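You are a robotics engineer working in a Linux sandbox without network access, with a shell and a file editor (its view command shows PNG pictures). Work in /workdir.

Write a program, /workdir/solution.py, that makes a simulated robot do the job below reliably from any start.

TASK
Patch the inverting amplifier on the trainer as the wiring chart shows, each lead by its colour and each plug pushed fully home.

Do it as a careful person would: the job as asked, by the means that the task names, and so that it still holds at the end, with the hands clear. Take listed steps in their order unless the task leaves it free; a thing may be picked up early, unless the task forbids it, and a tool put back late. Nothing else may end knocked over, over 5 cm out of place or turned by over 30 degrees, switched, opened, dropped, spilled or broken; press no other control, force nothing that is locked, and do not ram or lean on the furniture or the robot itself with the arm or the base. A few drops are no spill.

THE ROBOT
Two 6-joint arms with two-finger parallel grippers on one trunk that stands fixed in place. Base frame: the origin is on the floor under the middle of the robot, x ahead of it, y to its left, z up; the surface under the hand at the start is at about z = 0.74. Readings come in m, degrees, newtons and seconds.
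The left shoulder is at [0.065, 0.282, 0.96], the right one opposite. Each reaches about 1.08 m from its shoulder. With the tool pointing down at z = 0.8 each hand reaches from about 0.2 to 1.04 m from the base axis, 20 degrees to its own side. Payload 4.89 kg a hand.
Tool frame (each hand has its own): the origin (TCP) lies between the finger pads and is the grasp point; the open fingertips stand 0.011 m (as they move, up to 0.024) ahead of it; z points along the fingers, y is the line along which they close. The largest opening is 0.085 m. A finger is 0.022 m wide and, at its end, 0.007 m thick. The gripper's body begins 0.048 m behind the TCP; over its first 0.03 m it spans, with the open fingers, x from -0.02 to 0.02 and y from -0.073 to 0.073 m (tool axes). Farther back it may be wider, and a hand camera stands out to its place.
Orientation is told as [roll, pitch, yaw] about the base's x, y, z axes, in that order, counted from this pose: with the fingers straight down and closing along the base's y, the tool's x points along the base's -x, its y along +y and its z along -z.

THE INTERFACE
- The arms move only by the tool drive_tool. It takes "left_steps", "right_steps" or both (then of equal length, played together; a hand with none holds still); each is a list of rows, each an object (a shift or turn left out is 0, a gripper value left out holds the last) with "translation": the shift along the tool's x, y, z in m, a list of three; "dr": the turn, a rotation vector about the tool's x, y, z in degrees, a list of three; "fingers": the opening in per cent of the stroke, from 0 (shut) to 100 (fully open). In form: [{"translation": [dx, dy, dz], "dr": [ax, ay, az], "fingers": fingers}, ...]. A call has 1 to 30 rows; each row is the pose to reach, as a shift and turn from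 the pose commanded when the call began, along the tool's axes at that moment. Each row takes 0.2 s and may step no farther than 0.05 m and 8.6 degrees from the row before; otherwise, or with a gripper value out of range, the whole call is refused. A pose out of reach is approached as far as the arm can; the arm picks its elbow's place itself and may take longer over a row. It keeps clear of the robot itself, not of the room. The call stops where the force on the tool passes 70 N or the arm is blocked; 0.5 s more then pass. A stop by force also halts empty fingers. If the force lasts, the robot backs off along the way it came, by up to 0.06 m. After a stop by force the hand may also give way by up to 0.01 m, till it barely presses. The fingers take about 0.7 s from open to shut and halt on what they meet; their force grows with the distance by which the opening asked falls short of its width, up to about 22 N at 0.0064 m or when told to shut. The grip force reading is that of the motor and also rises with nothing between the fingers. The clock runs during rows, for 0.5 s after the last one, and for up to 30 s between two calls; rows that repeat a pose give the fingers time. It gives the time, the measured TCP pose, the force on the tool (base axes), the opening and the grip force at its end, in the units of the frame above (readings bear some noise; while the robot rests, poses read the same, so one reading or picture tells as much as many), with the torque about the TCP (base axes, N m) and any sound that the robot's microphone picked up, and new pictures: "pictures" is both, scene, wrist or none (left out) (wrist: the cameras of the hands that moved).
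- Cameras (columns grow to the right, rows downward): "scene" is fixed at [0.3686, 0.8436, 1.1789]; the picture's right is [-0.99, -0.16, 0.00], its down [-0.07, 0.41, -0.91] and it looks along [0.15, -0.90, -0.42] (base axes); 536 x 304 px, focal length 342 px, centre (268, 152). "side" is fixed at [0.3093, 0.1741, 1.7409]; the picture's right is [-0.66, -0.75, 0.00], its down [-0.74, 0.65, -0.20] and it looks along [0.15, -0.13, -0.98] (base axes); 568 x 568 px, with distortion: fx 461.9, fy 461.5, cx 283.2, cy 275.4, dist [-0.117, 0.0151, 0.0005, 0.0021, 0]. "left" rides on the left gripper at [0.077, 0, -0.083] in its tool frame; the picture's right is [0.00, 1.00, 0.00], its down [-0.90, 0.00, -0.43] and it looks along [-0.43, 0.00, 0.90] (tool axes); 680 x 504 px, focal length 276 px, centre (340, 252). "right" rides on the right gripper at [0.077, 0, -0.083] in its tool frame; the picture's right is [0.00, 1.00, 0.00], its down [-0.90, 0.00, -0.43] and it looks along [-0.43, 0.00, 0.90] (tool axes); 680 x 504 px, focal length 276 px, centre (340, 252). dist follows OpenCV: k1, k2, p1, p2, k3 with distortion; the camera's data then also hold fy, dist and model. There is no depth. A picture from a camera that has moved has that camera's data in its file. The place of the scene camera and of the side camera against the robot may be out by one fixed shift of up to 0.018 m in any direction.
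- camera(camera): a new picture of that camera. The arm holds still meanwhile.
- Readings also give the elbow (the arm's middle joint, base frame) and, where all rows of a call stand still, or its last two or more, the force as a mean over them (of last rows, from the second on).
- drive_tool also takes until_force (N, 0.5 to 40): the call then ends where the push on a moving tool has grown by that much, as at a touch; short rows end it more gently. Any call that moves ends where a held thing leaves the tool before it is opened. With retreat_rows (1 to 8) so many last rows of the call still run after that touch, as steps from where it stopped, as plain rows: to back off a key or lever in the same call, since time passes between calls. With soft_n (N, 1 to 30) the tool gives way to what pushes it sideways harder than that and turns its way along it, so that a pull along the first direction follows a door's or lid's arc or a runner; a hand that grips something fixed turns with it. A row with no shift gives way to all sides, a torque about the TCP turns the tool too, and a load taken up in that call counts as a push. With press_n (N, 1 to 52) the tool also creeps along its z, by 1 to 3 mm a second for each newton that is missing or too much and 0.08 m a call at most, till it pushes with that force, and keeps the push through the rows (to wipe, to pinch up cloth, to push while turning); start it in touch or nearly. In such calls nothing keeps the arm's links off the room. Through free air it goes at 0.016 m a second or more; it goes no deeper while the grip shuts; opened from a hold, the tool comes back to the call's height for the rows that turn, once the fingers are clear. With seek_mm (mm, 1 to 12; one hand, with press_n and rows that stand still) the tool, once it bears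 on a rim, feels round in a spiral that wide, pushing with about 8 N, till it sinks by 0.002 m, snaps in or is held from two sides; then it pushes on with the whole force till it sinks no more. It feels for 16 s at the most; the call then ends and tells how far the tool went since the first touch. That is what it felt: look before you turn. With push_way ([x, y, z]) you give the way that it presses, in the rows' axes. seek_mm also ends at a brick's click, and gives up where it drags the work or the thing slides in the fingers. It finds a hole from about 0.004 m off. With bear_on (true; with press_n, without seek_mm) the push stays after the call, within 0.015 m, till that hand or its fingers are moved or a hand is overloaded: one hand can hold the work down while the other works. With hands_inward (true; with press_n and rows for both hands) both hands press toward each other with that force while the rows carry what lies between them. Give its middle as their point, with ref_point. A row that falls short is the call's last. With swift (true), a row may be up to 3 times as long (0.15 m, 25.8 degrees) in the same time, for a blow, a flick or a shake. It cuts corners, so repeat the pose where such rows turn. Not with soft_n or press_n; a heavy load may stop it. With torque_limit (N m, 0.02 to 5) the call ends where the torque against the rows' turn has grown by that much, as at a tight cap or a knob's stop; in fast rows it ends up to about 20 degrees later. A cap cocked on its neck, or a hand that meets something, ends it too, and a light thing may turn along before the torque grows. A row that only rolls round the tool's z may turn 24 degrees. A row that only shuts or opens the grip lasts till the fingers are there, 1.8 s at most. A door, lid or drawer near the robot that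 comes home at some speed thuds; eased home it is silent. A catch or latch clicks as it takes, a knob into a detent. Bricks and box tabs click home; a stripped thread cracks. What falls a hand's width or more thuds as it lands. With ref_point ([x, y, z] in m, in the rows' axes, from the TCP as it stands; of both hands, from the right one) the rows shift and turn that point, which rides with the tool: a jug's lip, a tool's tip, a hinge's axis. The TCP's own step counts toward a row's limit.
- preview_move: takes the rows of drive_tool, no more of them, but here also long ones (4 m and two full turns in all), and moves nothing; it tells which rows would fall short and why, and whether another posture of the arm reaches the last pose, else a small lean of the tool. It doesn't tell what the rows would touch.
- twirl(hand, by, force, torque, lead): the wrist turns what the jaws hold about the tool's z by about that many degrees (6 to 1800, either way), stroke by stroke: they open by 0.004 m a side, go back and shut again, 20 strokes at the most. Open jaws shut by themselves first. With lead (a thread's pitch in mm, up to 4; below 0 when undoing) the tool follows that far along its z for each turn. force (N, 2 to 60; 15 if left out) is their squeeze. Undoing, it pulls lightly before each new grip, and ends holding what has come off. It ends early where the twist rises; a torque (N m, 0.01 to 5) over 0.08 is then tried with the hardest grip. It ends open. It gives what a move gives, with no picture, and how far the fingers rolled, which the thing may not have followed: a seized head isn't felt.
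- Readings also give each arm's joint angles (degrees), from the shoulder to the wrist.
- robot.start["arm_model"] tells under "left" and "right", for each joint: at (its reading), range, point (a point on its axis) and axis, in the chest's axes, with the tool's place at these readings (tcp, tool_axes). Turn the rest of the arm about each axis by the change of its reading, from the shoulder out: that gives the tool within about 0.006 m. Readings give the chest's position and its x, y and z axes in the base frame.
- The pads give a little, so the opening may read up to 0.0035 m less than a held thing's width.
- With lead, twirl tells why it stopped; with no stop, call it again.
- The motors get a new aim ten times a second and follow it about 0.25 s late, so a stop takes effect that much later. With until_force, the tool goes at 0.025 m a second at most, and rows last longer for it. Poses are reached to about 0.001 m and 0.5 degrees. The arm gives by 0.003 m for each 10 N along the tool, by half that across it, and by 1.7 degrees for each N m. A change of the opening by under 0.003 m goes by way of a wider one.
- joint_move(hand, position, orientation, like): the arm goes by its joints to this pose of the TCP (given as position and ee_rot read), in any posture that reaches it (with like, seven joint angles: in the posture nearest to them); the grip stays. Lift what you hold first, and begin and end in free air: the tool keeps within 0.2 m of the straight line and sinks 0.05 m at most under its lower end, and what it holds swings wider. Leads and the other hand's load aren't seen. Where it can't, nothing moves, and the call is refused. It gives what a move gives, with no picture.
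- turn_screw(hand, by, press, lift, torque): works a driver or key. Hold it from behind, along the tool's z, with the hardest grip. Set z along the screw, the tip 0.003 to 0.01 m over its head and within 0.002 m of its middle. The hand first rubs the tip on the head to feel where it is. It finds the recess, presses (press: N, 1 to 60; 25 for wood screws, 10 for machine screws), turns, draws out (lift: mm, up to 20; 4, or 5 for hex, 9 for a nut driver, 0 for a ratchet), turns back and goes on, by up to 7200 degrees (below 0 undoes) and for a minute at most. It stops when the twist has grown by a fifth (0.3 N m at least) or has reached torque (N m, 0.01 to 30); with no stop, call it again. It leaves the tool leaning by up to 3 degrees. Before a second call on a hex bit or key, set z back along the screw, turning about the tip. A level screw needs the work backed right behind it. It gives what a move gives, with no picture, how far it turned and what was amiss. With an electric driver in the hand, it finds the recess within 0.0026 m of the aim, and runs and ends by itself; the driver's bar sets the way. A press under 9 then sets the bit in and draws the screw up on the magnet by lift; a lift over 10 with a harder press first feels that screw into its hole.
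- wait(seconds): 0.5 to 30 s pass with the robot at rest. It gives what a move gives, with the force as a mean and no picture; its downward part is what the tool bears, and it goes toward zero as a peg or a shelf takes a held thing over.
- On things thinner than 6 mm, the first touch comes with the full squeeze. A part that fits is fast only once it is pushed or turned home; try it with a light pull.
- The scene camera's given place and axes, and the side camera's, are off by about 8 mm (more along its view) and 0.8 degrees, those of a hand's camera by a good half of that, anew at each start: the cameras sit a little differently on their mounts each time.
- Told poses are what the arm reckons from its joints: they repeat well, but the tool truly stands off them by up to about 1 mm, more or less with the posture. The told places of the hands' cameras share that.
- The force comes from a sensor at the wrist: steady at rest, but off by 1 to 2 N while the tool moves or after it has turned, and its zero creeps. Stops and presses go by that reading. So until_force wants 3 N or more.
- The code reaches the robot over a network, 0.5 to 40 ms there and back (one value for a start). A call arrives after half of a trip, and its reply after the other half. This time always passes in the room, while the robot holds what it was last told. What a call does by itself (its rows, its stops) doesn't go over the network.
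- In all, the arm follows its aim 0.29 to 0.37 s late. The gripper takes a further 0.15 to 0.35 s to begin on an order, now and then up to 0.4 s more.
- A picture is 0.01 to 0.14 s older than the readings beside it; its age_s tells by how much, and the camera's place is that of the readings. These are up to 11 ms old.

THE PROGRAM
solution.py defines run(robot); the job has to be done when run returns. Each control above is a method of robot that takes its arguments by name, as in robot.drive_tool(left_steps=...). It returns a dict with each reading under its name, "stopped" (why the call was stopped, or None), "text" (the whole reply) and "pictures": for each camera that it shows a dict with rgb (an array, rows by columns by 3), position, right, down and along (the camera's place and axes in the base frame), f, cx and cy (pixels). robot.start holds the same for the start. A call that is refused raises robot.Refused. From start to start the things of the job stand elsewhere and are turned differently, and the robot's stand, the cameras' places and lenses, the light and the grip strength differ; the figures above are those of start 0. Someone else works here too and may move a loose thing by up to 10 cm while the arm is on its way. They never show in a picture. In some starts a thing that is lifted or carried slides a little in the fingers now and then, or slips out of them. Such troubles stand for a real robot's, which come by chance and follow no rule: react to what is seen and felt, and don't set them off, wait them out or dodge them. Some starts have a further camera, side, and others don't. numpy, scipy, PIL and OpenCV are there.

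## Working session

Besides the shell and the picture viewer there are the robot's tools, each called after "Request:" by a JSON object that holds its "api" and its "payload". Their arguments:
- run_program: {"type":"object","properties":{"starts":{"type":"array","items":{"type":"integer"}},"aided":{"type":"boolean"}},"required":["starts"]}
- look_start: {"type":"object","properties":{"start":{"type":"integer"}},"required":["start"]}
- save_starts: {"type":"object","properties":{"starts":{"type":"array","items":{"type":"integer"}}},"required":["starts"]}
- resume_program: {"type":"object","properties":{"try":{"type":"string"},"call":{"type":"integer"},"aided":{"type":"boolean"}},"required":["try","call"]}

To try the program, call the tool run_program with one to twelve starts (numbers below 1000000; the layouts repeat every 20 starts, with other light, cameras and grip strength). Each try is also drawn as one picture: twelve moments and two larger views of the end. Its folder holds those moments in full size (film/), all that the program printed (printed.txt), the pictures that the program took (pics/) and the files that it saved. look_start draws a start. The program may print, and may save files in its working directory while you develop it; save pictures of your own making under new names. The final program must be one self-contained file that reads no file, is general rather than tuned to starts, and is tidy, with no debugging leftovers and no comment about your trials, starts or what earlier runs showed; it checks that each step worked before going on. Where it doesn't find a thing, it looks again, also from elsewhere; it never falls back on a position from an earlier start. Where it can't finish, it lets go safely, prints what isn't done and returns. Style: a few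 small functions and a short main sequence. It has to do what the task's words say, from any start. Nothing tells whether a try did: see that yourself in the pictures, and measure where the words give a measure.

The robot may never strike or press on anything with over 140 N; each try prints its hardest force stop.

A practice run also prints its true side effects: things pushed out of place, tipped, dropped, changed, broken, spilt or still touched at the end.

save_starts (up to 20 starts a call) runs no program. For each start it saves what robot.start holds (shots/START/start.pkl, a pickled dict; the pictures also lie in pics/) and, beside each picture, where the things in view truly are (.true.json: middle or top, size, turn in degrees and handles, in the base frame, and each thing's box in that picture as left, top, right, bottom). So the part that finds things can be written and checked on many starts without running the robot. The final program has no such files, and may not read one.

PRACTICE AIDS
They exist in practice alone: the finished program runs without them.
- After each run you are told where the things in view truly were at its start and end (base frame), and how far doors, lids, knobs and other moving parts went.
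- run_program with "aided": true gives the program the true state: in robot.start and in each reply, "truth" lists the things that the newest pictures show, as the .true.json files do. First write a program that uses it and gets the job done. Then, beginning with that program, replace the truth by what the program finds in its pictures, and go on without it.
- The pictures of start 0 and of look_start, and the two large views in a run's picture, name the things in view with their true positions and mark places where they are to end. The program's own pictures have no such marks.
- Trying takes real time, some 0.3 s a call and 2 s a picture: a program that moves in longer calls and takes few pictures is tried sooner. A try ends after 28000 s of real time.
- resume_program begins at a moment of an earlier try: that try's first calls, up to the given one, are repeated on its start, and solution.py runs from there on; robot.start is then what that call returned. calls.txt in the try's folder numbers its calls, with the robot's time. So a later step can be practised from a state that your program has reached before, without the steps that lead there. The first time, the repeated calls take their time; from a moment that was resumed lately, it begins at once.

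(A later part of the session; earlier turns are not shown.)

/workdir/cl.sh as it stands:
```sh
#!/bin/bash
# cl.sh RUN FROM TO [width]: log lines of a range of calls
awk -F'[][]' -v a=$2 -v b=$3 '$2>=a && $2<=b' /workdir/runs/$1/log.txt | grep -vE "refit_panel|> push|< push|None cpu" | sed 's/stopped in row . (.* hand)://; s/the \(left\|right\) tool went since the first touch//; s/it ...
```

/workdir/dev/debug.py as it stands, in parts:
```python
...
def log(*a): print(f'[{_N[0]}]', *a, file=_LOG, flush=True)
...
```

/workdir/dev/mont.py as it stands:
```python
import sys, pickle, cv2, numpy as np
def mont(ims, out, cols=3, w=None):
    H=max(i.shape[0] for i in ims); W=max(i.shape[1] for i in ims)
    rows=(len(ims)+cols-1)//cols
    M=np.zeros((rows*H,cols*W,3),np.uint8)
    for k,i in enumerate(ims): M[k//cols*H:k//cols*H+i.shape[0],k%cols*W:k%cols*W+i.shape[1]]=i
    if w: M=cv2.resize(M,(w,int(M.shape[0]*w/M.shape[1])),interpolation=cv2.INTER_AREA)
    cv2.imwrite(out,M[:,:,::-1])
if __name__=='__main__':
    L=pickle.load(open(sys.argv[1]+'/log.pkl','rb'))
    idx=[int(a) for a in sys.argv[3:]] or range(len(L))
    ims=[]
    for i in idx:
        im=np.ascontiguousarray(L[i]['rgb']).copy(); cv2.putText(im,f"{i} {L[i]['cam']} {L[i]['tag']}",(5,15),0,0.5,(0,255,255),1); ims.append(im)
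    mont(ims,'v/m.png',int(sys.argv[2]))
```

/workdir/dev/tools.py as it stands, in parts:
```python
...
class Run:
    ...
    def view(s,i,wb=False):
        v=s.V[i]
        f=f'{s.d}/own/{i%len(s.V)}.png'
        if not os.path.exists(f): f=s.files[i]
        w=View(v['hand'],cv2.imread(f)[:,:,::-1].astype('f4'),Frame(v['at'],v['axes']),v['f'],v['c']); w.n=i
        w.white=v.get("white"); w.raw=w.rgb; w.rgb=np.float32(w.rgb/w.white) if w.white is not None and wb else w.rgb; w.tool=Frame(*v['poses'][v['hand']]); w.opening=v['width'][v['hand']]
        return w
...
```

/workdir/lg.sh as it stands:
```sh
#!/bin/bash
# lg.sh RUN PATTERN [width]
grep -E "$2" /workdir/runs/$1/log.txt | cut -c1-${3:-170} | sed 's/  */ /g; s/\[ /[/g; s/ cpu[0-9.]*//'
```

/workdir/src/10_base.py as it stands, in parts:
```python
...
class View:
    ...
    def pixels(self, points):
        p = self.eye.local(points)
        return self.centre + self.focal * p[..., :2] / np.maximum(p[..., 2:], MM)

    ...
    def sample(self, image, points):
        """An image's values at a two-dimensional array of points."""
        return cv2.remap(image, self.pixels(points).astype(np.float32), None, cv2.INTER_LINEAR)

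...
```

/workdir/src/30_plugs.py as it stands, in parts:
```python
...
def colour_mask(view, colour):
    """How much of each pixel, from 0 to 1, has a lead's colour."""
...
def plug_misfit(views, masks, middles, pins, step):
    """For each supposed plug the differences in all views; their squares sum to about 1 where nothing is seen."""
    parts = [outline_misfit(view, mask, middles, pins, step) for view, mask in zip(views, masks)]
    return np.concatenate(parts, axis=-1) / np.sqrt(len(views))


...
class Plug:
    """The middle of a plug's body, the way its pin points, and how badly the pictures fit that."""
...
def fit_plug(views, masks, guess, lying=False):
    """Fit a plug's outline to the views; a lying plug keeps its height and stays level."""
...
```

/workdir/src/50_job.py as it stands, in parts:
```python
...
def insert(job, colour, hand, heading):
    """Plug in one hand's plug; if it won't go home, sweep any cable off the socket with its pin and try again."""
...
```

Request:
{"api": "run_program", "payload": {"starts": [8,14,19,2,1], "aided": true}}

```text
start 8: the program ran to its end; ended at 451 s after 215 calls; force stops 0; side effects: none; picture: runs/018_start8/film.png
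truly, at the start (base frame, m): red patch lead middle [0.484, -0.273, 0.742]; red patch plug middle [0.492, -0.169, 0.745], turned 79.0 degrees; red patch plug middle [0.527, -0.182, 0.745], turned 117.0 degrees; blue patch lead middle [0.423, 0.433, 0.743]; blue patch plug middle [0.354, 0.356, 0.745], turned 31.0 degrees; blue patch plug middle [0.389, 0.336, 0.745], turned -6.0 degrees; black patch lead middle [0.471, 0.464, 0.744]; black patch plug middle [0.443, 0.366, 0.745], turned -95.0 degrees; black patch plug middle [0.478, 0.361, 0.745], turned -170.0 degrees; yellow patch lead middle [0.26, 0.471, 0.742]; yellow patch plug middle [0.264, 0.368, 0.745], turned 112.0 degrees; yellow patch plug middle [0.303, 0.377, 0.745], turned 97.0 degrees; green patch lead middle [0.411, -0.309, 0.742]; green patch plug middle [0.391, -0.197, 0.745], turned 91.0 degrees; green patch plug middle [0.432, -0.222, 0.745], turned -156.0 degrees; orange patch lead middle [0.517, 0.468, 0.742]
truly, at the end (base frame, m): red patch lead middle [0.484, -0.273, 0.742]; red patch plug middle [0.492, -0.169, 0.745], turned 79.0 degrees; red patch plug middle [0.527, -0.182, 0.745], turned 117.0 degrees; blue patch lead middle [0.423, 0.433, 0.743]; blue patch plug middle [0.354, 0.356, 0.745], turned 31.0 degrees; blue patch plug middle [0.389, 0.336, 0.745], turned -6.0 degrees; black patch lead middle [0.471, 0.464, 0.744]; black patch plug middle [0.443, 0.366, 0.745], turned -95.0 degrees; black patch plug middle [0.478, 0.361, 0.745], turned -170.0 degrees; yellow patch lead middle [0.335, 0.143, 0.823]; yellow patch plug middle [0.306, 0.224, 0.8], turned -14.0 degrees; yellow patch plug middle [0.298, 0.124, 0.8], turned 175.0 degrees; green patch lead middle [0.374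, 0.066, 0.832]; green patch plug middle [0.295, 0.074, 0.8], turned 7.0 degrees; green patch plug middle [0.377, 0.138, 0.8], turned -111.0 degrees; orange patch lead middle [0.517, 0.468, 0.742]

start 14: the program ran to its end; ended at 568 s after 265 calls; force stops 0; side effects: none; picture: runs/018_start14/film.png
truly, at the start (base frame, m): red patch lead middle [0.565, -0.249, 0.742]; red patch plug middle [0.556, -0.147, 0.745], turned 88.0 degrees; red patch plug middle [0.596, -0.151, 0.745], turned 86.0 degrees; blue patch lead middle [0.383, 0.451, 0.742]; blue patch plug middle [0.369, 0.349, 0.745], turned 103.0 degrees; blue patch plug middle [0.408, 0.351, 0.745], turned 88.0 degrees; black patch lead middle [0.455, 0.426, 0.742]; black patch plug middle [0.452, 0.323, 0.745], turned 89.0 degrees; black patch plug middle [0.491, 0.33, 0.745], turned 107.0 degrees; yellow patch lead middle [0.253, 0.447, 0.742]; yellow patch plug middle [0.239, 0.345, 0.745], turned 103.0 degrees; yellow patch plug middle [0.279, 0.348, 0.745], turned 87.0 degrees; green patch lead middle [0.368, -0.254, 0.742]; green patch plug middle [0.387, -0.153, 0.745], turned 59.0 degrees; green patch plug middle [0.424, -0.168, 0.745], turned 75.0 degrees; orange patch lead middle [0.543, 0.426, 0.742]
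truly, at the end (base frame, m): red patch lead middle [0.565, -0.249, 0.742]; red patch plug middle [0.556, -0.147, 0.745], turned 88.0 degrees; red patch plug middle [0.596, -0.151, 0.745], turned 86.0 degrees; blue patch lead middle [0.383, 0.449, 0.742]; blue patch plug middle [0.368, 0.344, 0.745], turned 101.0 degrees; blue patch plug middle [0.408, 0.351, 0.745], turned 79.0 degrees; black patch lead middle [0.455, 0.426, 0.742]; black patch plug middle [0.452, 0.323, 0.745], turned 88.0 degrees; black patch plug middle [0.491, 0.33, 0.745], turned 113.0 degrees; yellow patch lead middle [0.339, 0.135, 0.856]; yellow patch plug middle [0.289, 0.197, 0.8], turned 72.0 degrees; yellow patch plug middle [0.292, 0.098, 0.8], turned -178.0 degrees; green patch lead middle [0.365, 0.046, 0.821]; green patch plug middle [0.294, 0.048, 0.8], turned 15.0 degrees; green patch plug middle [0.368, 0.12, 0.8], turned -105.0 degrees; orange patch lead middle [0.544, 0.426, 0.742]

start 19: the program ran to its end; ended at 467 s after 224 calls; force stops 0; side effects: none; picture: runs/018_start19/film.png
truly, at the start (base frame, m): red patch lead middle [0.5, -0.375, 0.742]; red patch plug middle [0.512, -0.272, 0.745], turned 76.0 degrees; red patch plug middle [0.55, -0.285, 0.745], turned 74.0 degrees; blue patch lead middle [0.382, 0.367, 0.742]; blue patch plug middle [0.354, 0.268, 0.745], turned 95.0 degrees; blue patch plug middle [0.394, 0.265, 0.745], turned 80.0 degrees; black patch lead middle [0.443, 0.285, 0.742]; black patch plug middle [0.398, 0.193, 0.745], turned 65.0 degrees; black patch plug middle [0.436, 0.183, 0.745], turned 83.0 degrees; yellow patch lead middle [0.213, 0.297, 0.741]; yellow patch plug middle [0.254, 0.203, 0.745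], turned -131.0 degrees; yellow patch plug middle [0.287, 0.226, 0.745], turned -160.0 degrees; green patch lead middle [0.38, -0.383, 0.742]; green patch plug middle [0.397, -0.282, 0.745], turned 60.0 degrees; green patch plug middle [0.435, -0.296, 0.745], turned 76.0 degrees; orange patch lead middle [0.657, 0.298, 0.742]
truly, at the end (base frame, m): red patch lead middle [0.5, -0.375, 0.742]; red patch plug middle [0.512, -0.272, 0.745], turned 76.0 degrees; red patch plug middle [0.55, -0.285, 0.745], turned 74.0 degrees; blue patch lead middle [0.382, 0.367, 0.742]; blue patch plug middle [0.354, 0.268, 0.745], turned 95.0 degrees; blue patch plug middle [0.394, 0.265, 0.745], turned 80.0 degrees; black patch lead middle [0.443, 0.285, 0.742]; black patch plug middle [0.398, 0.193, 0.745], turned 65.0 degrees; black patch plug middle [0.436, 0.183, 0.745], turned 83.0 degrees; yellow patch lead middle [0.386, 0.03, 0.842]; yellow patch plug middle [0.33, 0.093, 0.8], turned 100.0 degrees; yellow patch plug middle [0.33, -0.007, 0.8], turned -180.0 degrees; green patch lead middle [0.401, -0.061, 0.822]; green patch plug middle [0.331, -0.057, 0.8], turned 11.0 degrees; green patch plug middle [0.407, 0.014, 0.8], turned -107.0 degrees; orange patch lead middle [0.657, 0.298, 0.742]

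start 2: the program ran to its end; ended at 456 s after 214 calls; force stops 0; side effects: none; picture: runs/018_start2/film.png
truly, at the start (base frame, m): red patch lead middle [0.555, -0.341, 0.742]; red patch plug middle [0.531, -0.241, 0.745], turned 96.0 degrees; red patch plug middle [0.571, -0.239, 0.745], turned 95.0 degrees; blue patch lead middle [0.436, 0.41, 0.742]; blue patch plug middle [0.416, 0.309, 0.745], turned 100.0 degrees; blue patch plug middle [0.456, 0.309, 0.745], turned 85.0 degrees; black patch lead middle [0.507, 0.374, 0.742]; black patch plug middle [0.496, 0.272, 0.745], turned 84.0 degrees; black patch plug middle [0.536, 0.275, 0.745], turned 103.0 degrees; yellow patch lead middle [0.287, 0.401, 0.742]; yellow patch plug middle [0.323, 0.304, 0.745], turned 138.0 degrees; yellow patch plug middle [0.357, 0.325, 0.745], turned 130.0 degrees; green patch lead middle [0.468, -0.321, 0.742]; green patch plug middle [0.441, -0.221, 0.745], turned 85.0 degrees; green patch plug middle [0.481, -0.219, 0.745], turned 101.0 degrees; orange patch lead middle [0.566, 0.407, 0.742]
truly, at the end (base frame, m): red patch lead middle [0.555, -0.341, 0.742]; red patch plug middle [0.531, -0.241, 0.745], turned 96.0 degrees; red patch plug middle [0.571, -0.239, 0.745], turned 95.0 degrees; blue patch lead middle [0.436, 0.41, 0.742]; blue patch plug middle [0.416, 0.309, 0.745], turned 100.0 degrees; blue patch plug middle [0.456, 0.309, 0.745], turned 85.0 degrees; black patch lead middle [0.507, 0.374, 0.742]; black patch plug middle [0.496, 0.272, 0.745], turned 84.0 degrees; black patch plug middle [0.536, 0.275, 0.745], turned 103.0 degrees; yellow patch lead middle [0.47, 0.1, 0.841]; yellow patch plug middle [0.426, 0.169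, 0.8], turned 24.0 degrees; yellow patch plug middle [0.417, 0.069, 0.8], turned 175.0 degrees; green patch lead middle [0.49, 0.012, 0.821]; green patch plug middle [0.412, 0.02, 0.8], turned 6.0 degrees; green patch plug middle [0.496, 0.082, 0.8], turned -113.0 degrees; orange patch lead middle [0.566, 0.407, 0.742]

start 1: the program ran to its end; ended at 413 s after 202 calls; force stops 0; side effects: none; picture: runs/018_start1/film.png
truly, at the start (base frame, m): red patch lead middle [0.61, -0.15, 0.742]; red patch plug middle [0.638, -0.051, 0.745], turned 67.0 degrees; red patch plug middle [0.674, -0.069, 0.745], turned 65.0 degrees; blue patch lead middle [0.439, 0.466, 0.742]; blue patch plug middle [0.414, 0.366, 0.745], turned 97.0 degrees; blue patch plug middle [0.454, 0.364, 0.745], turned 82.0 degrees; black patch lead middle [0.555, 0.494, 0.742]; black patch plug middle [0.5, 0.407, 0.745], turned 59.0 degrees; black patch plug middle [0.538, 0.393, 0.745], turned 77.0 degrees; yellow patch lead middle [0.387, 0.521, 0.742]; yellow patch plug middle [0.325, 0.439, 0.745], turned 73.0 degrees; yellow patch plug middle [0.361, 0.422, 0.745], turned 58.0 degrees; green patch lead middle [0.433, -0.204, 0.742]; green patch plug middle [0.435, -0.103, 0.745], turned 65.0 degrees; green patch plug middle [0.474, -0.109, 0.745], turned 90.0 degrees; orange patch lead middle [0.617, 0.474, 0.742]
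truly, at the end (base frame, m): red patch lead middle [0.61, -0.15, 0.742]; red patch plug middle [0.638, -0.051, 0.745], turned 67.0 degrees; red patch plug middle [0.674, -0.069, 0.745], turned 65.0 degrees; blue patch lead middle [0.439, 0.466, 0.742]; blue patch plug middle [0.414, 0.366, 0.745], turned 97.0 degrees; blue patch plug middle [0.454, 0.364, 0.745], turned 82.0 degrees; black patch lead middle [0.555, 0.494, 0.742]; black patch plug middle [0.5, 0.407, 0.745], turned 59.0 degrees; black patch plug middle [0.538, 0.393, 0.745], turned 77.0 degrees; yellow patch lead middle [0.4, 0.205, 0.844]; yellow patch plug middle [0.355, 0.269, 0.8], turned 93.0 degrees; yellow patch plug middle [0.342, 0.17, 0.8], turned -108.0 degrees; green patch lead middle [0.412, 0.11, 0.82]; green patch plug middle [0.336, 0.12, 0.8], turned 5.0 degrees; green patch plug middle [0.421, 0.18, 0.8], turned -114.0 degrees; orange patch lead middle [0.617, 0.474, 0.742]
```

```bash
cd /workdir; for s in 8 14 19 2 1; do echo == $s; cat runs/018_start$s/printed.txt; ./lg.sh 018_start$s "TROUBLE|SHAPE|PREVIEW|shares|hook|real|< choose_pick|room" 150; done
```

```text
== 8
[42] < choose_pick [right, P([0.2912 -0.139 0.7452] [0.246 0.969 0. ] d0.02), 90]
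[78] room 0.0129 (30, 30)
[103] < choose_pick [right, P([0.3919 -0.1999 0.7455] [-0.068 0.998 0. ] d0.02), 35]
[123] room 0.0129 (30, 30)
[127] SHAPE green [55. 5. 39.] top 58
[148] < choose_pick [left, P([0.2629 0.3725 0.7453] [0.194 -0.981 0. ] d0.08), -55]
[183] room 0.0016946266808942484 (-10, 90)
[187] SHAPE yellow [29. -19. 5.] top 46
[214] shares 0.9373862
[215] real 884 21
== 14
[42] < choose_pick [right, P([0.2477 -0.1422 0.7457] [0.223 0.975 0. ] d0.02), -90]
[77] room 0.0129 (30, 30)
[101] < choose_pick [right, P([0.3863 -0.1555 0.7458] [0.373 0.928 0. ] d0.04), 70]
[158] room 0.0129 (30, 30)
[162] SHAPE green [52. -2. 23.] top 43
[183] < choose_pick [right, P([0.2777 0.3514 0.7459] [0.043 -0.999 0. ] d0.04), -70]
[204] TROUBLE yellow no plug is seen hanging free
[207] < choose_pick [left, P([0.3671 0.4047 0.7459] [-0.847 -0.531 0. ] d0.10), 35]
[227] room 0.00020056819573888336 (-20, 90)
[231] SHAPE yellow [47. -13. 52.] top 77
[264] shares 0.91275734
[265] real 1107 27
== 19
[42] < choose_pick [left, P([0.2934 -0.2507 0.7449] [0.417 0.909 0. ] d0.03), -90]
[78] room 0.0129 (30, 30)
[103] < choose_pick [right, P([0.3963 -0.2857 0.7449] [0.355 0.935 0. ] d0.02), 90]
[136] room 0.0129 (30, 30)
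[140] SHAPE green [54. -3. 32.] top 49
[160] < choose_pick [left, P([0.252 0.2064 0.7449] [0.564 -0.826 0. ] d0.05), -90]
[193] room 0.005520507810099373 (10, 90)
[197] SHAPE yellow [53. -13. 21.] top 43
[223] shares 0.9542266
[224] real 966 22
== 2
[42] < choose_pick [right, P([0.296 -0.1486 0.7463] [0.156 0.988 0. ] d0.03), 90]
[78] room 0.0129 (30, 30)
[102] < choose_pick [right, P([0.4413 -0.2249 0.7462] [-0.073 0.997 0. ] d0.02), 35]
[122] room 0.0129 (30, 30)
[126] SHAPE green [54. 8. 40.] top 59
[147] < choose_pick [left, P([0.3207 0.308 0.7464] [0.5 -0.866 0. ] d0.06), -70]
[183] room 0.0069 (30, 90)
[187] SHAPE yellow [40. -16. 11.] top 45
[213] shares 0.9230596
[214] real 846 23
== 1
[42] < choose_pick [right, P([0.359 -0.1162 0.745 ] [0.155 0.988 0. ] d0.02), 70]
[81] room 0.0129 (30, 30)
[105] < choose_pick [right, P([0.4346 -0.1061 0.7449] [0.146 0.989 0. ] d0.02), 35]
[125] room 0.0129 (30, 30)
[129] SHAPE green [55. 6. 40.] top 58
[150] < choose_pick [left, P([0.3274 0.4439 0.7447] [-0.463 -0.886 0. ] d0.06), 35]
[170] room 0.0032826311996314865 (10, 10)
[174] SHAPE yellow [52. -7. 41.] top 58
[201] shares 0.93772197
[202] real 804 21
```

View /workdir/runs/018_start14/film.png

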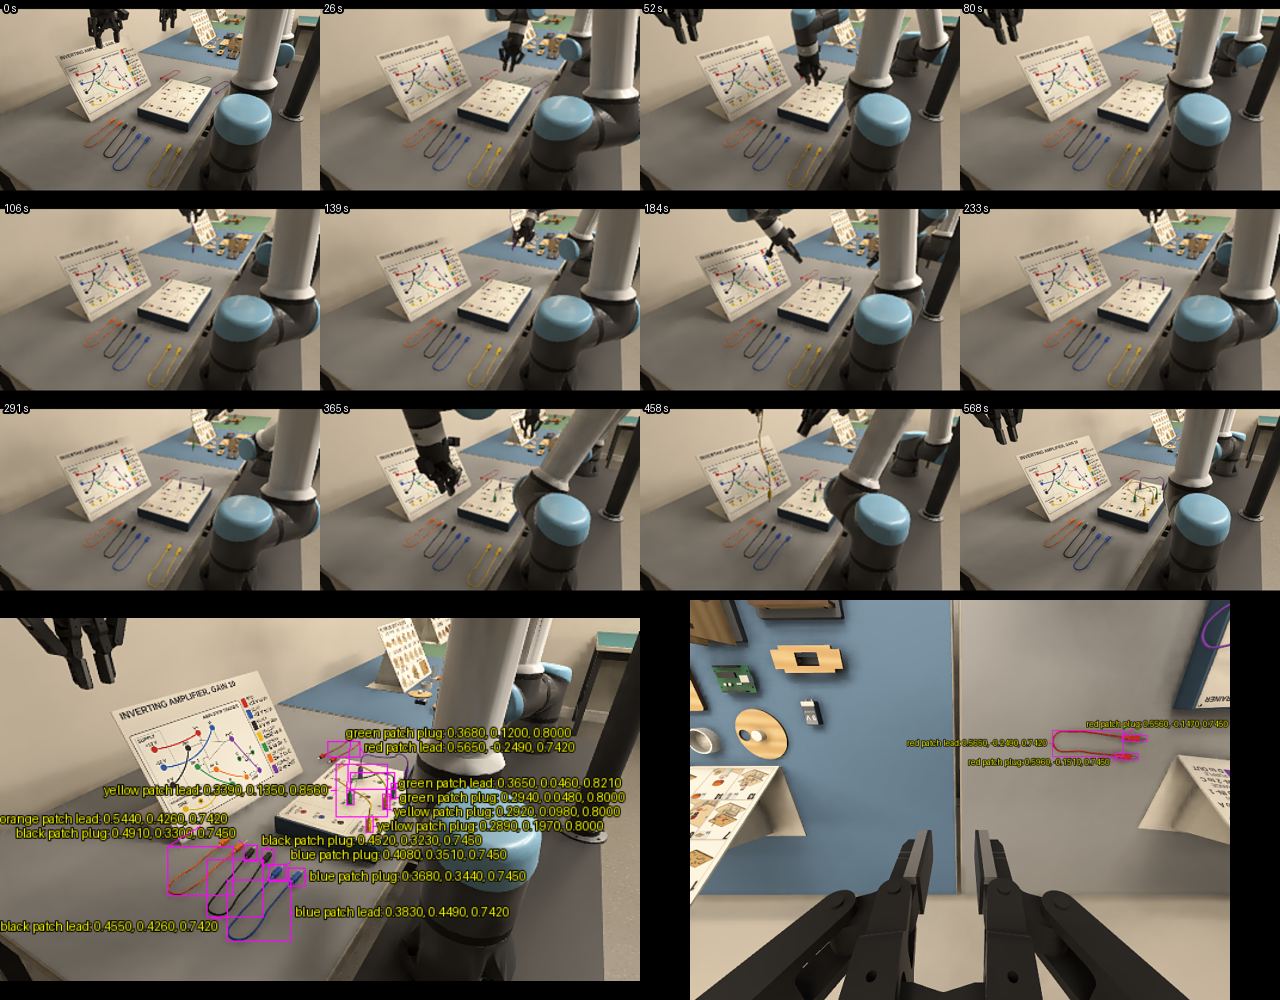

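```bash
cd /workdir && ./cl.sh 018_start14 180 232 200 | grep -vE "^\[[0-9]+\] > (find_plugs|choose)" | head -120
```

```text
[180] t362 l [0.3762, 0.4265, 1.0032] F[8.4, -0.6, 1.7] w0.024 | r [0.3614, -0.2707, 1.0023] F[-1.5, 2.0, 1.3] w0.024 
[181] t364 l [0.3738, 0.439, 1.0045] F[8.8, -0.9, 2.0] w0.024 | r [0.374, -0.2891, 1.0044] F[-1.8, 1.3, 1.7] w0.024 
[182] pic 60 left
[182] < find_plugs [P([0.2777 0.3514 0.7459] [ 0.043 -0.999 0. ] d0.04), P([0.2382 0.3495 0.7459] [ 0.05 -0.999 0. ] d0.07), P([0.2776 0.1649 0.7459] [-0.39 0.921 0. ] d0.28), P([0.7069 0.3158 0.7459]
[183] pic 61 right
[183] < find_plugs [] cpu0.0
[183] < choose_pick [right, P([0.2777 0.3514 0.7459] [ 0.043 -0.999 0. ] d0.04), -70] cpu0.1
[184] t369 l [0.5502, 0.5208, 1.1494] F[3.9, -0.4, 0.7] w0.024 
[185] t374 r [0.2814, 0.2735, 0.8397] F[-1.8, 1.4, 1.6] w0.024 
[186] pic 62 right
[186] < find_plugs [P([0.2784 0.3518 0.7459] [ 0.06 -0.998 0. ] d0.05)] cpu0.2
[187] t375 r [0.2801, 0.3409, 0.7883] F[-2.1, 2.1, 1.4] w0.024 
[188] t377 r [0.2789, 0.3413, 0.7684] F[0.0, 0.0, 0.0] w0.024 {'until_force': 5} 
[189] t379 r [0.2789, 0.3413, 0.7684] F[0.3, 0.0, -0.3] w0.0108 
[190] t381 r [0.2773, 0.3615, 0.8681] F[0.1, -0.3, -0.7] w0.0108 
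[190] INHAND right new ax/lat/face [ 0.9 -0.1 0.5]
[190] > meeting_spot [., right]
[190] < meeting_spot [0.4039 0.3749 0.9309] cpu0.4
[190] > hang_out [., right, [0.4039 0.3749 0.9309]]
[191] t386 r [0.2784, 0.362, 1.1406] F[0.1, 0.0, -0.6] w0.0108 
[192] t388 l [0.4211, 0.4835, 1.147] F[2.7, 0.1, 1.0] w0.024 | r [0.3409, 0.3392, 1.2149] F[0.1, 0.2, -0.3] w0.0108 {'right hand out of reach, approached as far as the arm can': 'row 7 (row 7: joint 3
[193] t389 r [0.3416, 0.3387, 1.2158] F[-0.1, 0.4, -0.6] w0.0108 {'right hand out of reach, approached as far as the arm can': 'row 1 (row 1: joint 3 at its end (1 is at the shoulder); short by 0.016 
[194] t391 l [0.3293, 0.4583, 1.1475] F[2.1, 0.3, 0.0] w0.024 
[194] > spot_hanging [., left, yellow, [0.4039 0.3749 0.9309]]
[195] t393 l [0.3293, 0.4585, 1.1474] F[1.7, 0.2, 0.4] w0.024 
[195] > put_down [.]
[195] > meeting_spot [., right]
[195] < meeting_spot [0.4039 0.3749 0.9309] cpu0.6
[195] > hang_out [., right, [0.4039 0.3749 0.9309]]
[196] t394 r [0.3415, 0.3388, 1.2157] F[0.0, 0.5, -0.4] w0.0108 
[197] t395 l [0.3295, 0.4585, 1.1465] F[1.4, -0.3, 0.5] w0.024 | r [0.3434, 0.3374, 1.2165] F[-0.7, -0.1, -0.5] w0.0108 {'right hand out of reach, approached as far as the arm can': 'row 1 (row 1: joi
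[198] t396 r [0.3438, 0.3366, 1.2176] F[0.0, 0.1, -0.8] w0.0108 {'right hand out of reach, approached as far as the arm can': 'row 1 (row 1: joint 3 at its end (1 is at the shoulder); short by 0.015 m
[199] t397 l [0.3289, 0.4572, 1.1464] F[1.4, 0.1, 0.3] w0.024 
[200] t400 l [0.5501, 0.5213, 1.1512] F[3.8, -0.3, 0.5] w0.024 
[201] t406 r [0.4234, 0.3371, 0.8598] F[-0.1, 0.3, -0.4] w0.0108 
[202] t410 r [0.4235, 0.3372, 0.7815] F[0.1, -0.5, 0.2] w0.0108 {'until_force': 4} 
[203] t412 r [0.4235, 0.3372, 0.7815] F[0.2, 0.0, 0.2] w0.0452 
[203] INHAND right CHANGE ax/lat/face [-0.2 0.3 12.1]
[204] t421 r [0.423, 0.3364, 0.9903] F[0.4, 0.0, -0.9] w0.0452 {'until_force': 4} 
[204] ! spot_hanging Trouble('no plug is seen hanging free')
[204] ! patch Trouble('no plug is seen hanging free')
[204] TROUBLE yellow no plug is seen hanging free
[204] > patch [., yellow]
[204] > pick_up [., yellow]
[205] t425 l [0.3735, 0.4391, 1.0046] F[8.6, -0.2, 1.8] w0.024 | r [0.3748, -0.2896, 1.0029] F[0.1, 0.4, 0.2] w0.024 
[206] pic 63 left
[206] < find_plugs [P([0.3671 0.4047 0.7459] [-0.847 -0.531 0. ] d0.10), P([0.4252 0.3399 0.7459] [-0.532 -0.847 0. ] d0.11), P([0.4627 0.4789 0.7459] [0.777 0.63 0. ] d0.22), P([0.2782 0.1651 0.7459]
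[207] pic 64 right
[207] < find_plugs [] cpu0.0
[207] < choose_pick [left, P([0.3671 0.4047 0.7459] [-0.847 -0.531 0. ] d0.10), 35] cpu0.1
[208] t431 r [0.5505, -0.5202, 1.1506] F[2.1, 0.0, -0.8] w0.024 
[209] t435 l [0.4459, 0.4537, 0.8234] F[6.5, -0.5, 1.9] w0.024 
[210] pic 65 left
[210] < find_plugs [P([0.3664 0.4029 0.7459] [-0.823 -0.568 0. ] d0.06)] cpu0.3
[211] t437 l [0.3814, 0.4131, 0.7847] F[7.6, -0.7, 1.5] w0.024 
[212] t438 l [0.3818, 0.4133, 0.765] F[0.1, 0.3, 2.2] w0.024 {'until_force': 5} 
[213] t440 l [0.3812, 0.4141, 0.765] F[-1.9, 2.9, 4.3] w0.0112 
[214] t443 l [0.3976, 0.424, 0.8649] F[0.6, -0.4, -0.4] w0.0112 
[214] INHAND left new ax/lat/face [-1.1 -0.3 3.2]
[214] > meeting_spot [., left]
[214] < meeting_spot [0.4039 0.3749 0.9309] cpu0.5
[214] > hang_out [., left, [0.4039 0.3749 0.9309]]
[215] t448 l [0.3972, 0.4244, 1.1404] F[0.2, 0.0, -1.0] w0.0112 
[216] t455 l [0.3953, 0.4284, 1.1954] F[-5.3, -0.1, -1.5] w0.0112 | r [0.3955, 0.0467, 1.1465] F[2.1, -1.5, -1.3] w0.024 
[217] t458 l [0.3945, 0.43, 1.2186] F[-6.7, 0.7, -2.2] w0.0112 | r [0.3291, 0.292, 1.1468] F[3.0, -2.3, -1.7] w0.024 
[217] > spot_hanging [., right, yellow, [0.4039 0.3749 0.9309]]
[218] t459 r [0.3292, 0.2919, 1.147] F[2.8, -2.2, -1.8] w0.024 
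[220] t464 r [0.3491, 0.329, 1.1021] F[2.6, -2.4, -1.7] w0.024 
[221] pic 66 right
[222] t467 r [0.3919, 0.3039, 1.102] F[3.1, -3.0, -1.6] w0.024 
[223] pic 67 right
[224] pic 68 left
[224] < find_plugs [P([0.4048 0.3757 0.9404] [-0.004 0.157 -0.988] d0.07)] cpu1.6
[224] < spot_hanging P([0.4048 0.3757 0.9404] [-0.004 0.157 -0.988] d0.07) cpu1.7
[224] > take_hanging [., right, P([0.4048 0.3757 0.9404] [-0.004 0.157 -0.988] d0.07)]
[225] t470 r [0.3929, 0.3094, 0.9484] F[2.9, -3.4, -1.2] w0.0452 
[226] t472 r [0.4015, 0.3581, 0.9554] F[3.0, -3.6, -1.6] w0.0452 
[227] t474 r [0.4014, 0.3581, 0.9554] F[3.1, -3.6, -1.5] w0.0112 
[227] > socket_headings [., yellow]
[227] room 0.00020056819573888336 (-20, 90)
[228] INHAND right new ax/lat/face [ 4.1 -0.4 -4.2]
[228] < socket_headings {left: -108.3, right: 1.74} cpu0.5
[228] > carry_over [., yellow, {left: -108.3, right: 1.74}]
[229] t480 l [0.2923, 0.2166, 1.0181] F[-7.7, 0.9, -1.9] w0.0112 | r [0.2768, 0.0969, 1.0182] F[2.2, -1.0, -1.6] w0.0112 
[230] pic 69 left
[231] pic 70 right
[231] SHAPE yellow [ 47. -13. 52.] top 77
[232] t487 l [0.2943, 0.2153, 0.8651] F[0.2, -0.4, 0.7] w0.0112 | r [0.2756, 0.0973, 0.8633] F[-0.7, -0.2, -0.3] w0.0112 {'until_force': 8} 
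[232] > insert [., yellow, left, -108.3]
```

```bash
cd /workdir && ./cl.sh 018_start14 101 160 170 | grep -E "INHAND|< spot_h|< find_plugs|meeting|hang_out|take_hang"
```

```text
[101] < find_plugs [P([ 0.3863 -0.1555 0.7458] [0.373 0.928 0. ] d0.04), P([ 0.4234 -0.1709 0.7458] [0.385 0.923 0. ] d0.04)] cpu0.4
[104] < find_plugs [P([ 0.3861 -0.1551 0.7458] [0.378 0.926 0. ] d0.02)] cpu0.2
[108] INHAND right new ax/lat/face [-0.9 -0.3 -1.2]
[108] > meeting_spot [., right]
[108] < meeting_spot [ 0.4345 -0.2249 0.9308] cpu0.7
[108] > hang_out [., right, [ 0.4345 -0.2249 0.9308]]
[118] < find_plugs [P([ 0.4371 -0.2119 0.9311] [ 0.026 -0.012 -1. ] d0.18)] cpu0.8
[124] < find_plugs [P([ 0.437 -0.2121 0.9309] [ 0.033 -0.018 -0.999] d0.20)] cpu0.7
[130] < find_plugs [P([ 0.4372 -0.2119 0.9308] [ 0.024 -0.011 -1. ] d0.18)] cpu0.5
[130] < spot_hanging P([ 0.4372 -0.2119 0.9308] [ 0.024 -0.011 -1. ] d0.18) cpu2.3
[130] > take_hanging [., left, P([ 0.4372 -0.2119 0.9308] [ 0.024 -0.011 -1. ] d0.18)]
[133] > hang_out [., left, [ 0.4345 -0.2249 0.9308]]
[134] INHAND left new ax/lat/face [-0.3 -0. -0.9]
[135] INHAND right CHANGE ax/lat/face [ 5.5 2.9 -11.1]
[143] < find_plugs [P([ 0.4304 -0.2255 0.9493] [ 0.023 0.318 -0.948] d0.16)] cpu0.8
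[149] < find_plugs [P([ 0.4295 -0.2219 0.9464] [ 0.023 0.323 -0.946] d0.18)] cpu0.8
[155] < find_plugs [P([ 0.4294 -0.2218 0.9468] [ 0.015 0.318 -0.948] d0.16)] cpu0.7
[155] < spot_hanging P([ 0.4294 -0.2218 0.9468] [ 0.015 0.318 -0.948] d0.16) cpu2.6
[155] > take_hanging [., right, P([ 0.4294 -0.2218 0.9468] [ 0.015 0.318 -0.948] d0.16)]
[159] INHAND right new ax/lat/face [0.5 0.4 1.4]
```

```bash
cd /workdir && cat dev/tools.py dev/crop.py; ./cl.sh 018_start14 110 144 100 | grep pic
```

```text
import pickle,glob,sys,os,cv2,numpy as np
sys.path.insert(0,'/workdir/dev')
from mont import mont
np.set_printoptions(precision=4,suppress=True,linewidth=200)
exec(''.join(open(f).read() for f in sorted(glob.glob('/workdir/src/*.py'))))
class Run:
    def __init__(s,d):
        s.d=d if os.path.exists(d) else '/workdir/runs/'+d
        s.V,s.notes=pickle.load(open(s.d+'/views.pkl','rb'))
        s.files=sorted([f for f in glob.glob(s.d+'/pics/*.png') if not os.path.basename(f).startswith('000_')],key=lambda f:int(os.path.basename(f).split('_')[0]))
    def view(s,i,wb=False):
        v=s.V[i]
        f=f'{s.d}/own/{i%len(s.V)}.png'
        if not os.path.exists(f): f=s.files[i]
        w=View(v['hand'],cv2.imread(f)[:,:,::-1].astype('f4'),Frame(v['at'],v['axes']),v['f'],v['c']); w.n=i
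        w.white=v.get("white"); w.raw=w.rgb; w.rgb=np.float32(w.rgb/w.white) if w.white is not None and wb else w.rgb; w.tool=Frame(*v['poses'][v['hand']]); w.opening=v['width'][v['hand']]
        return w
    def im(s,i):
        im=np.ascontiguousarray(s.view(i).rgb.astype('u1')); cv2.putText(im,f"{i} {s.V[i]['hand']} {s.V[i]['tag'][-60:]}",(5,15),0,0.5,(0,255,255),1); return im
if __name__=='__main__':
    r=Run(sys.argv[1]); mont([r.im(int(i)) for i in sys.argv[3:]],'/workdir/v/m.png',int(sys.argv[2]))
    if int(sys.argv[2])>2:
        m=cv2.imread('/workdir/v/m.png'); f=1500/m.shape[1]; cv2.imwrite('/workdir/v/m.png',cv2.resize(m,None,fx=f,fy=f,interpolation=cv2.INTER_AREA))
import sys; sys.path.insert(0,'/workdir/dev')
from tools import *
# crop.py COLS x0 y0 x1 y1 scale RUN:i,j,k ...
c=int(sys.argv[1]); x0,y0,x1,y1=map(int,sys.argv[2:6]); s=float(sys.argv[6]); ims=[]
for a in sys.argv[7:]:
    d,l=a.split(':'); r=Run(d)
    for i in l.split(','):
        im=cv2.resize(r.view(int(i)).rgb[y0:y1,x0:x1].astype('u1'),None,fx=s,fy=s,interpolation=cv2.INTER_CUBIC); cv2.putText(im,f'{d} {i}',(3,12),0,0.4,(0,255,255),1); ims.append(im)
mont(ims,'/workdir/v/m.png',c)
[115] pic 36 left
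[117] pic 37 left
[118] pic 38 right
[121] pic 39 left
[123] pic 40 left
[124] pic 41 right
[127] pic 42 left
[129] pic 43 left
[130] pic 44 right
[140] pic 45 right
[142] pic 46 right
[143] pic 47 left
```

```bash
cd /workdir && python dev/crop.py 3 220 130 460 330 2 018_start14:36,37,38,45,46,47
```

```text
(no output)
```

View /workdir/v/m.png

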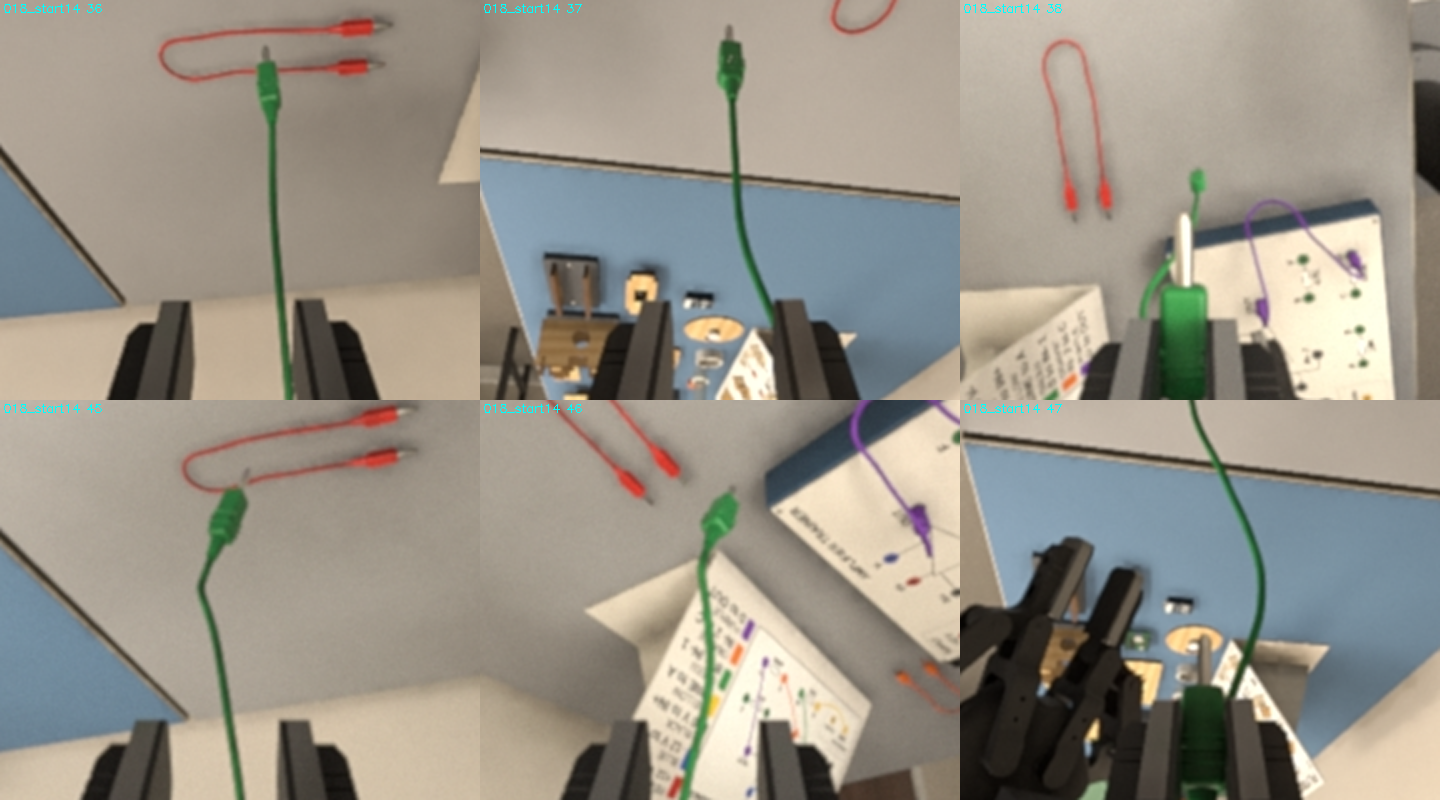

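```bash
cd /workdir && cat > dev/h1.py <<'E'
import sys,re; sys.path.insert(0,'/workdir/dev')
from tools import *
for d in sys.argv[1:]:
    r=Run(d); L=open(r.d+'/log.txt').read().splitlines(); pics=[]; col=None
    for l in L:
        m=re.search(r'> spot_hanging \[., (\w+), (\w+)',l)
        if m: col=m.group(2)
        if re.search(r'[<!] +spot_hanging',l): col=None
        m=re.search(r'pic (\d+)',l)
        if m: pics.append(int(m.group(1)))
        m=re.search(r'< find_plugs \[P\(\[([^\]]*)\] \[([^\]]*)\] d([\d.]*)',l)
        if m and col:
            mid=np.array(m.group(1).split(),float); pin=np.array(m.group(2).split(),float)
            V=[r.view(i,True) for i in pics[-3:]]
            M=[[colour_mask(v,col)] for v in V]
            f2=fit_plug(V[:2],M[:2],Plug(mid,pin))
            print(d,col,pics[-3],m.group(3),[round(float((plug_misfit([v],[k],mid[None],pin[None],1.0)**2).sum()),2) for v,k in zip(V,M)],[round(float(v.sample(k[0],mid[None,None])[0,0]),2) for v,k in zip(V,M)],'2view',round(f2.doubt,2),((f2.middle-mid)*1000).round(1))
E
python dev/h1.py 018_start14 018_start8 018_start19 018_start2 018_start1
```

```text
018_start14 purple 21 0.11 [0.09, 0.15, 0.08] [1.0, 1.0, 1.0] 2view 0.11 [ 0.4 -0.4 -1.7]
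018_start14 purple 24 0.11 [0.09, 0.08, 0.15] [1.0, 1.0, 1.0] 2view 0.08 [ 0.4  0.4 -0.6]
018_start14 green 36 0.18 [0.17, 0.22, 0.15] [1.0, 0.82, 1.0] 2view 0.18 [-0.3 -0.7 -0.8]
018_start14 green 39 0.20 [0.2, 0.23, 0.16] [1.0, 0.78, 1.0] 2view 0.2 [-0.3 -0.3 -0.4]
018_start14 green 42 0.18 [0.18, 0.22, 0.14] [1.0, 0.47, 1.0] 2view 0.19 [-0.5 -0.8 -1.1]
018_start14 green 45 0.16 [0.15, 0.12, 0.22] [1.0, 1.0, 1.0] 2view 0.13 [ 0.4  0.3 -0.4]
018_start14 green 48 0.18 [0.16, 0.16, 0.22] [1.0, 1.0, 1.0] 2view 0.15 [ 0.2  0.4 -0.4]
018_start14 green 51 0.16 [0.14, 0.12, 0.21] [1.0, 1.0, 1.0] 2view 0.13 [ 0.   0.2 -0.2]
018_start14 yellow 66 0.07 [0.07, 0.05, 0.1] [1.0, 1.0, 1.0] 2view 0.05 [ 0.6  1.5 -2.4]
018_start8 purple 21 0.10 [0.09, 0.11, 0.1] [1.0, 1.0, 1.0] 2view 0.08 [-0.8 -0.   0.3]
018_start8 purple 24 0.09 [0.07, 0.08, 0.12] [1.0, 1.0, 1.0] 2view 0.07 [ 0.5  0.2 -0.5]
018_start8 green 36 0.12 [0.13, 0.15, 0.07] [1.0, 1.0, 1.0] 2view 0.13 [-0.3 -0.1 -0.3]
018_start8 yellow 48 0.07 [0.05, 0.05, 0.1] [1.0, 1.0, 1.0] 2view 0.04 [ 0.   0.4 -0.2]
018_start8 yellow 51 0.10 [0.03, 0.16, 0.12] [1.0, 1.0, 1.0] 2view 0.1 [-0.1  0.1  0.2]
018_start19 purple 21 0.10 [0.09, 0.1, 0.1] [1.0, 1.0, 1.0] 2view 0.08 [-0.4  0.4 -1.5]
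018_start19 purple 24 0.08 [0.08, 0.08, 0.09] [1.0, 0.97, 1.0] 2view 0.07 [-0.2  0.4  1.2]
018_start19 green 36 0.08 [0.08, 0.09, 0.07] [1.0, 0.98, 1.0] 2view 0.08 [ 0.1 -0.1 -0.1]
018_start19 green 39 0.08 [0.08, 0.08, 0.09] [1.0, 1.0, 1.0] 2view 0.08 [ 0.2  0.1 -0.3]
018_start19 yellow 51 0.06 [0.04, 0.03, 0.11] [1.0, 1.0, 1.0] 2view 0.04 [ 0.  -0.1  0.2]
018_start19 yellow 54 0.05 [0.07, 0.04, 0.03] [1.0, 1.0, 1.0] 2view 0.06 [-0.   0.1  0.2]
018_start2 purple 21 0.06 [0.08, 0.07, 0.04] [1.0, 1.0, 1.0] 2view 0.07 [-0.  -0.2 -0.6]
018_start2 purple 24 0.08 [0.06, 0.12, 0.07] [1.0, 1.0, 1.0] 2view 0.09 [-0.3  0.  -0. ]
018_start2 green 36 0.09 [0.11, 0.11, 0.05] [1.0, 1.0, 1.0] 2view 0.11 [ 0.2 -0.6 -0.8]
018_start2 yellow 48 0.07 [0.05, 0.05, 0.1] [1.0, 1.0, 1.0] 2view 0.05 [ 0.2  0.  -0.4]
018_start2 yellow 51 0.05 [0.05, 0.05, 0.05] [1.0, 1.0, 1.0] 2view 0.05 [ 0.1 -0.  -0.2]
018_start1 purple 21 0.08 [0.09, 0.08, 0.07] [1.0, 0.96, 1.0] 2view 0.08 [ 0.5 -0.4 -0.8]
018_start1 purple 24 0.15 [0.21, 0.09, 0.15] [1.0, 1.0, 1.0] 2view 0.08 [-2.1 -1.5  3.4]
018_start1 purple 27 0.07 [0.07, 0.07, 0.08] [1.0, 1.0, 1.0] 2view 0.06 [-0.5 -0.2  0.7]
018_start1 green 39 0.11 [0.14, 0.14, 0.07] [1.0, 0.97, 1.0] 2view 0.12 [ 0.6 -0.7 -1.2]
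018_start1 yellow 51 0.06 [0.07, 0.03, 0.06] [1.0, 1.0, 1.0] 2view 0.05 [ 0.  -0.   0.1]
```

```bash
cd /workdir && python - <<'E'
import sys; sys.path.insert(0,'dev')
from tools import *
r=Run('018_start14'); ims=[]
mid=np.array([0.4371,-0.2119,0.9311])
for i in (36,37,38):
    v=r.view(i,True); p=v.pixels(mid).round().astype(int); m=colour_mask(v,'green')
    sl=np.s_[p[1]-30:p[1]+30,p[0]-30:p[0]+30]
    print(v.white); hsv=cv2.cvtColor(v.rgb,cv2.COLOR_RGB2HSV); print(hsv[p[1],p[0]-9:p[0]+10].T.round(2))
    ims+=[cv2.resize(v.rgb[sl].clip(0,255).astype('u1'),None,fx=4,fy=4,interpolation=0),cv2.resize(np.dstack([m[sl]*255]*3).astype('u1'),None,fx=4,fy=4,interpolation=0)]
mont(ims,'v/m.png',6)
E
```

```text
[1.0877 1.     0.8678]
[[218.18 203.08 160.36 145.94 139.77 138.55 138.87 139.34 138.97 139.15 140.19 140.13 137.91 136.51 138.49 158.96 204.23 222.39 230.  ]
 [  0.06   0.07   0.11   0.23   0.39   0.54   0.61   0.63   0.61   0.61   0.61   0.59   0.56   0.46   0.25   0.1    0.06   0.05   0.05]
 [152.11 150.96 148.   143.   131.   119.   111.   108.   109.   110.   110.   110.   106.   100.   113.   135.   147.5  149.81 148.65]]
[1.0877 1.     0.8678]
[[222.42 199.05 161.17 145.18 137.81 134.7  131.96 132.05 130.7  132.22 133.38 134.49 133.83 131.83 129.58 134.16 157.27 204.72 222.19]
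 [  0.07   0.08   0.13   0.26   0.41   0.51   0.53   0.49   0.46   0.46   0.47   0.48   0.49   0.46   0.4    0.25   0.11   0.08   0.07]
 [177.46 176.31 167.   148.   123.   101.    84.    80.    81.    80.    80.    80.    78.    77.    78.    95.   131.   169.4  182.07]]
[1.0787 1.     0.8721]
[[222.81 215.93 211.69 182.43 153.19 140.08 137.18 137.28 138.28 138.84 139.13 140.38 144.14 153.75 177.49 213.33 218.23 226.56 218.19]
 [  0.08   0.08   0.08   0.08   0.17   0.32   0.45   0.52   0.55   0.55   0.51   0.43   0.3    0.17   0.08   0.07   0.07   0.07   0.07]
 [176.58 177.73 176.58 168.56 159.   147.   144.   150.   157.   163.   169.   172.   173.   171.   168.   170.85 172.   170.85 170.85]]
```

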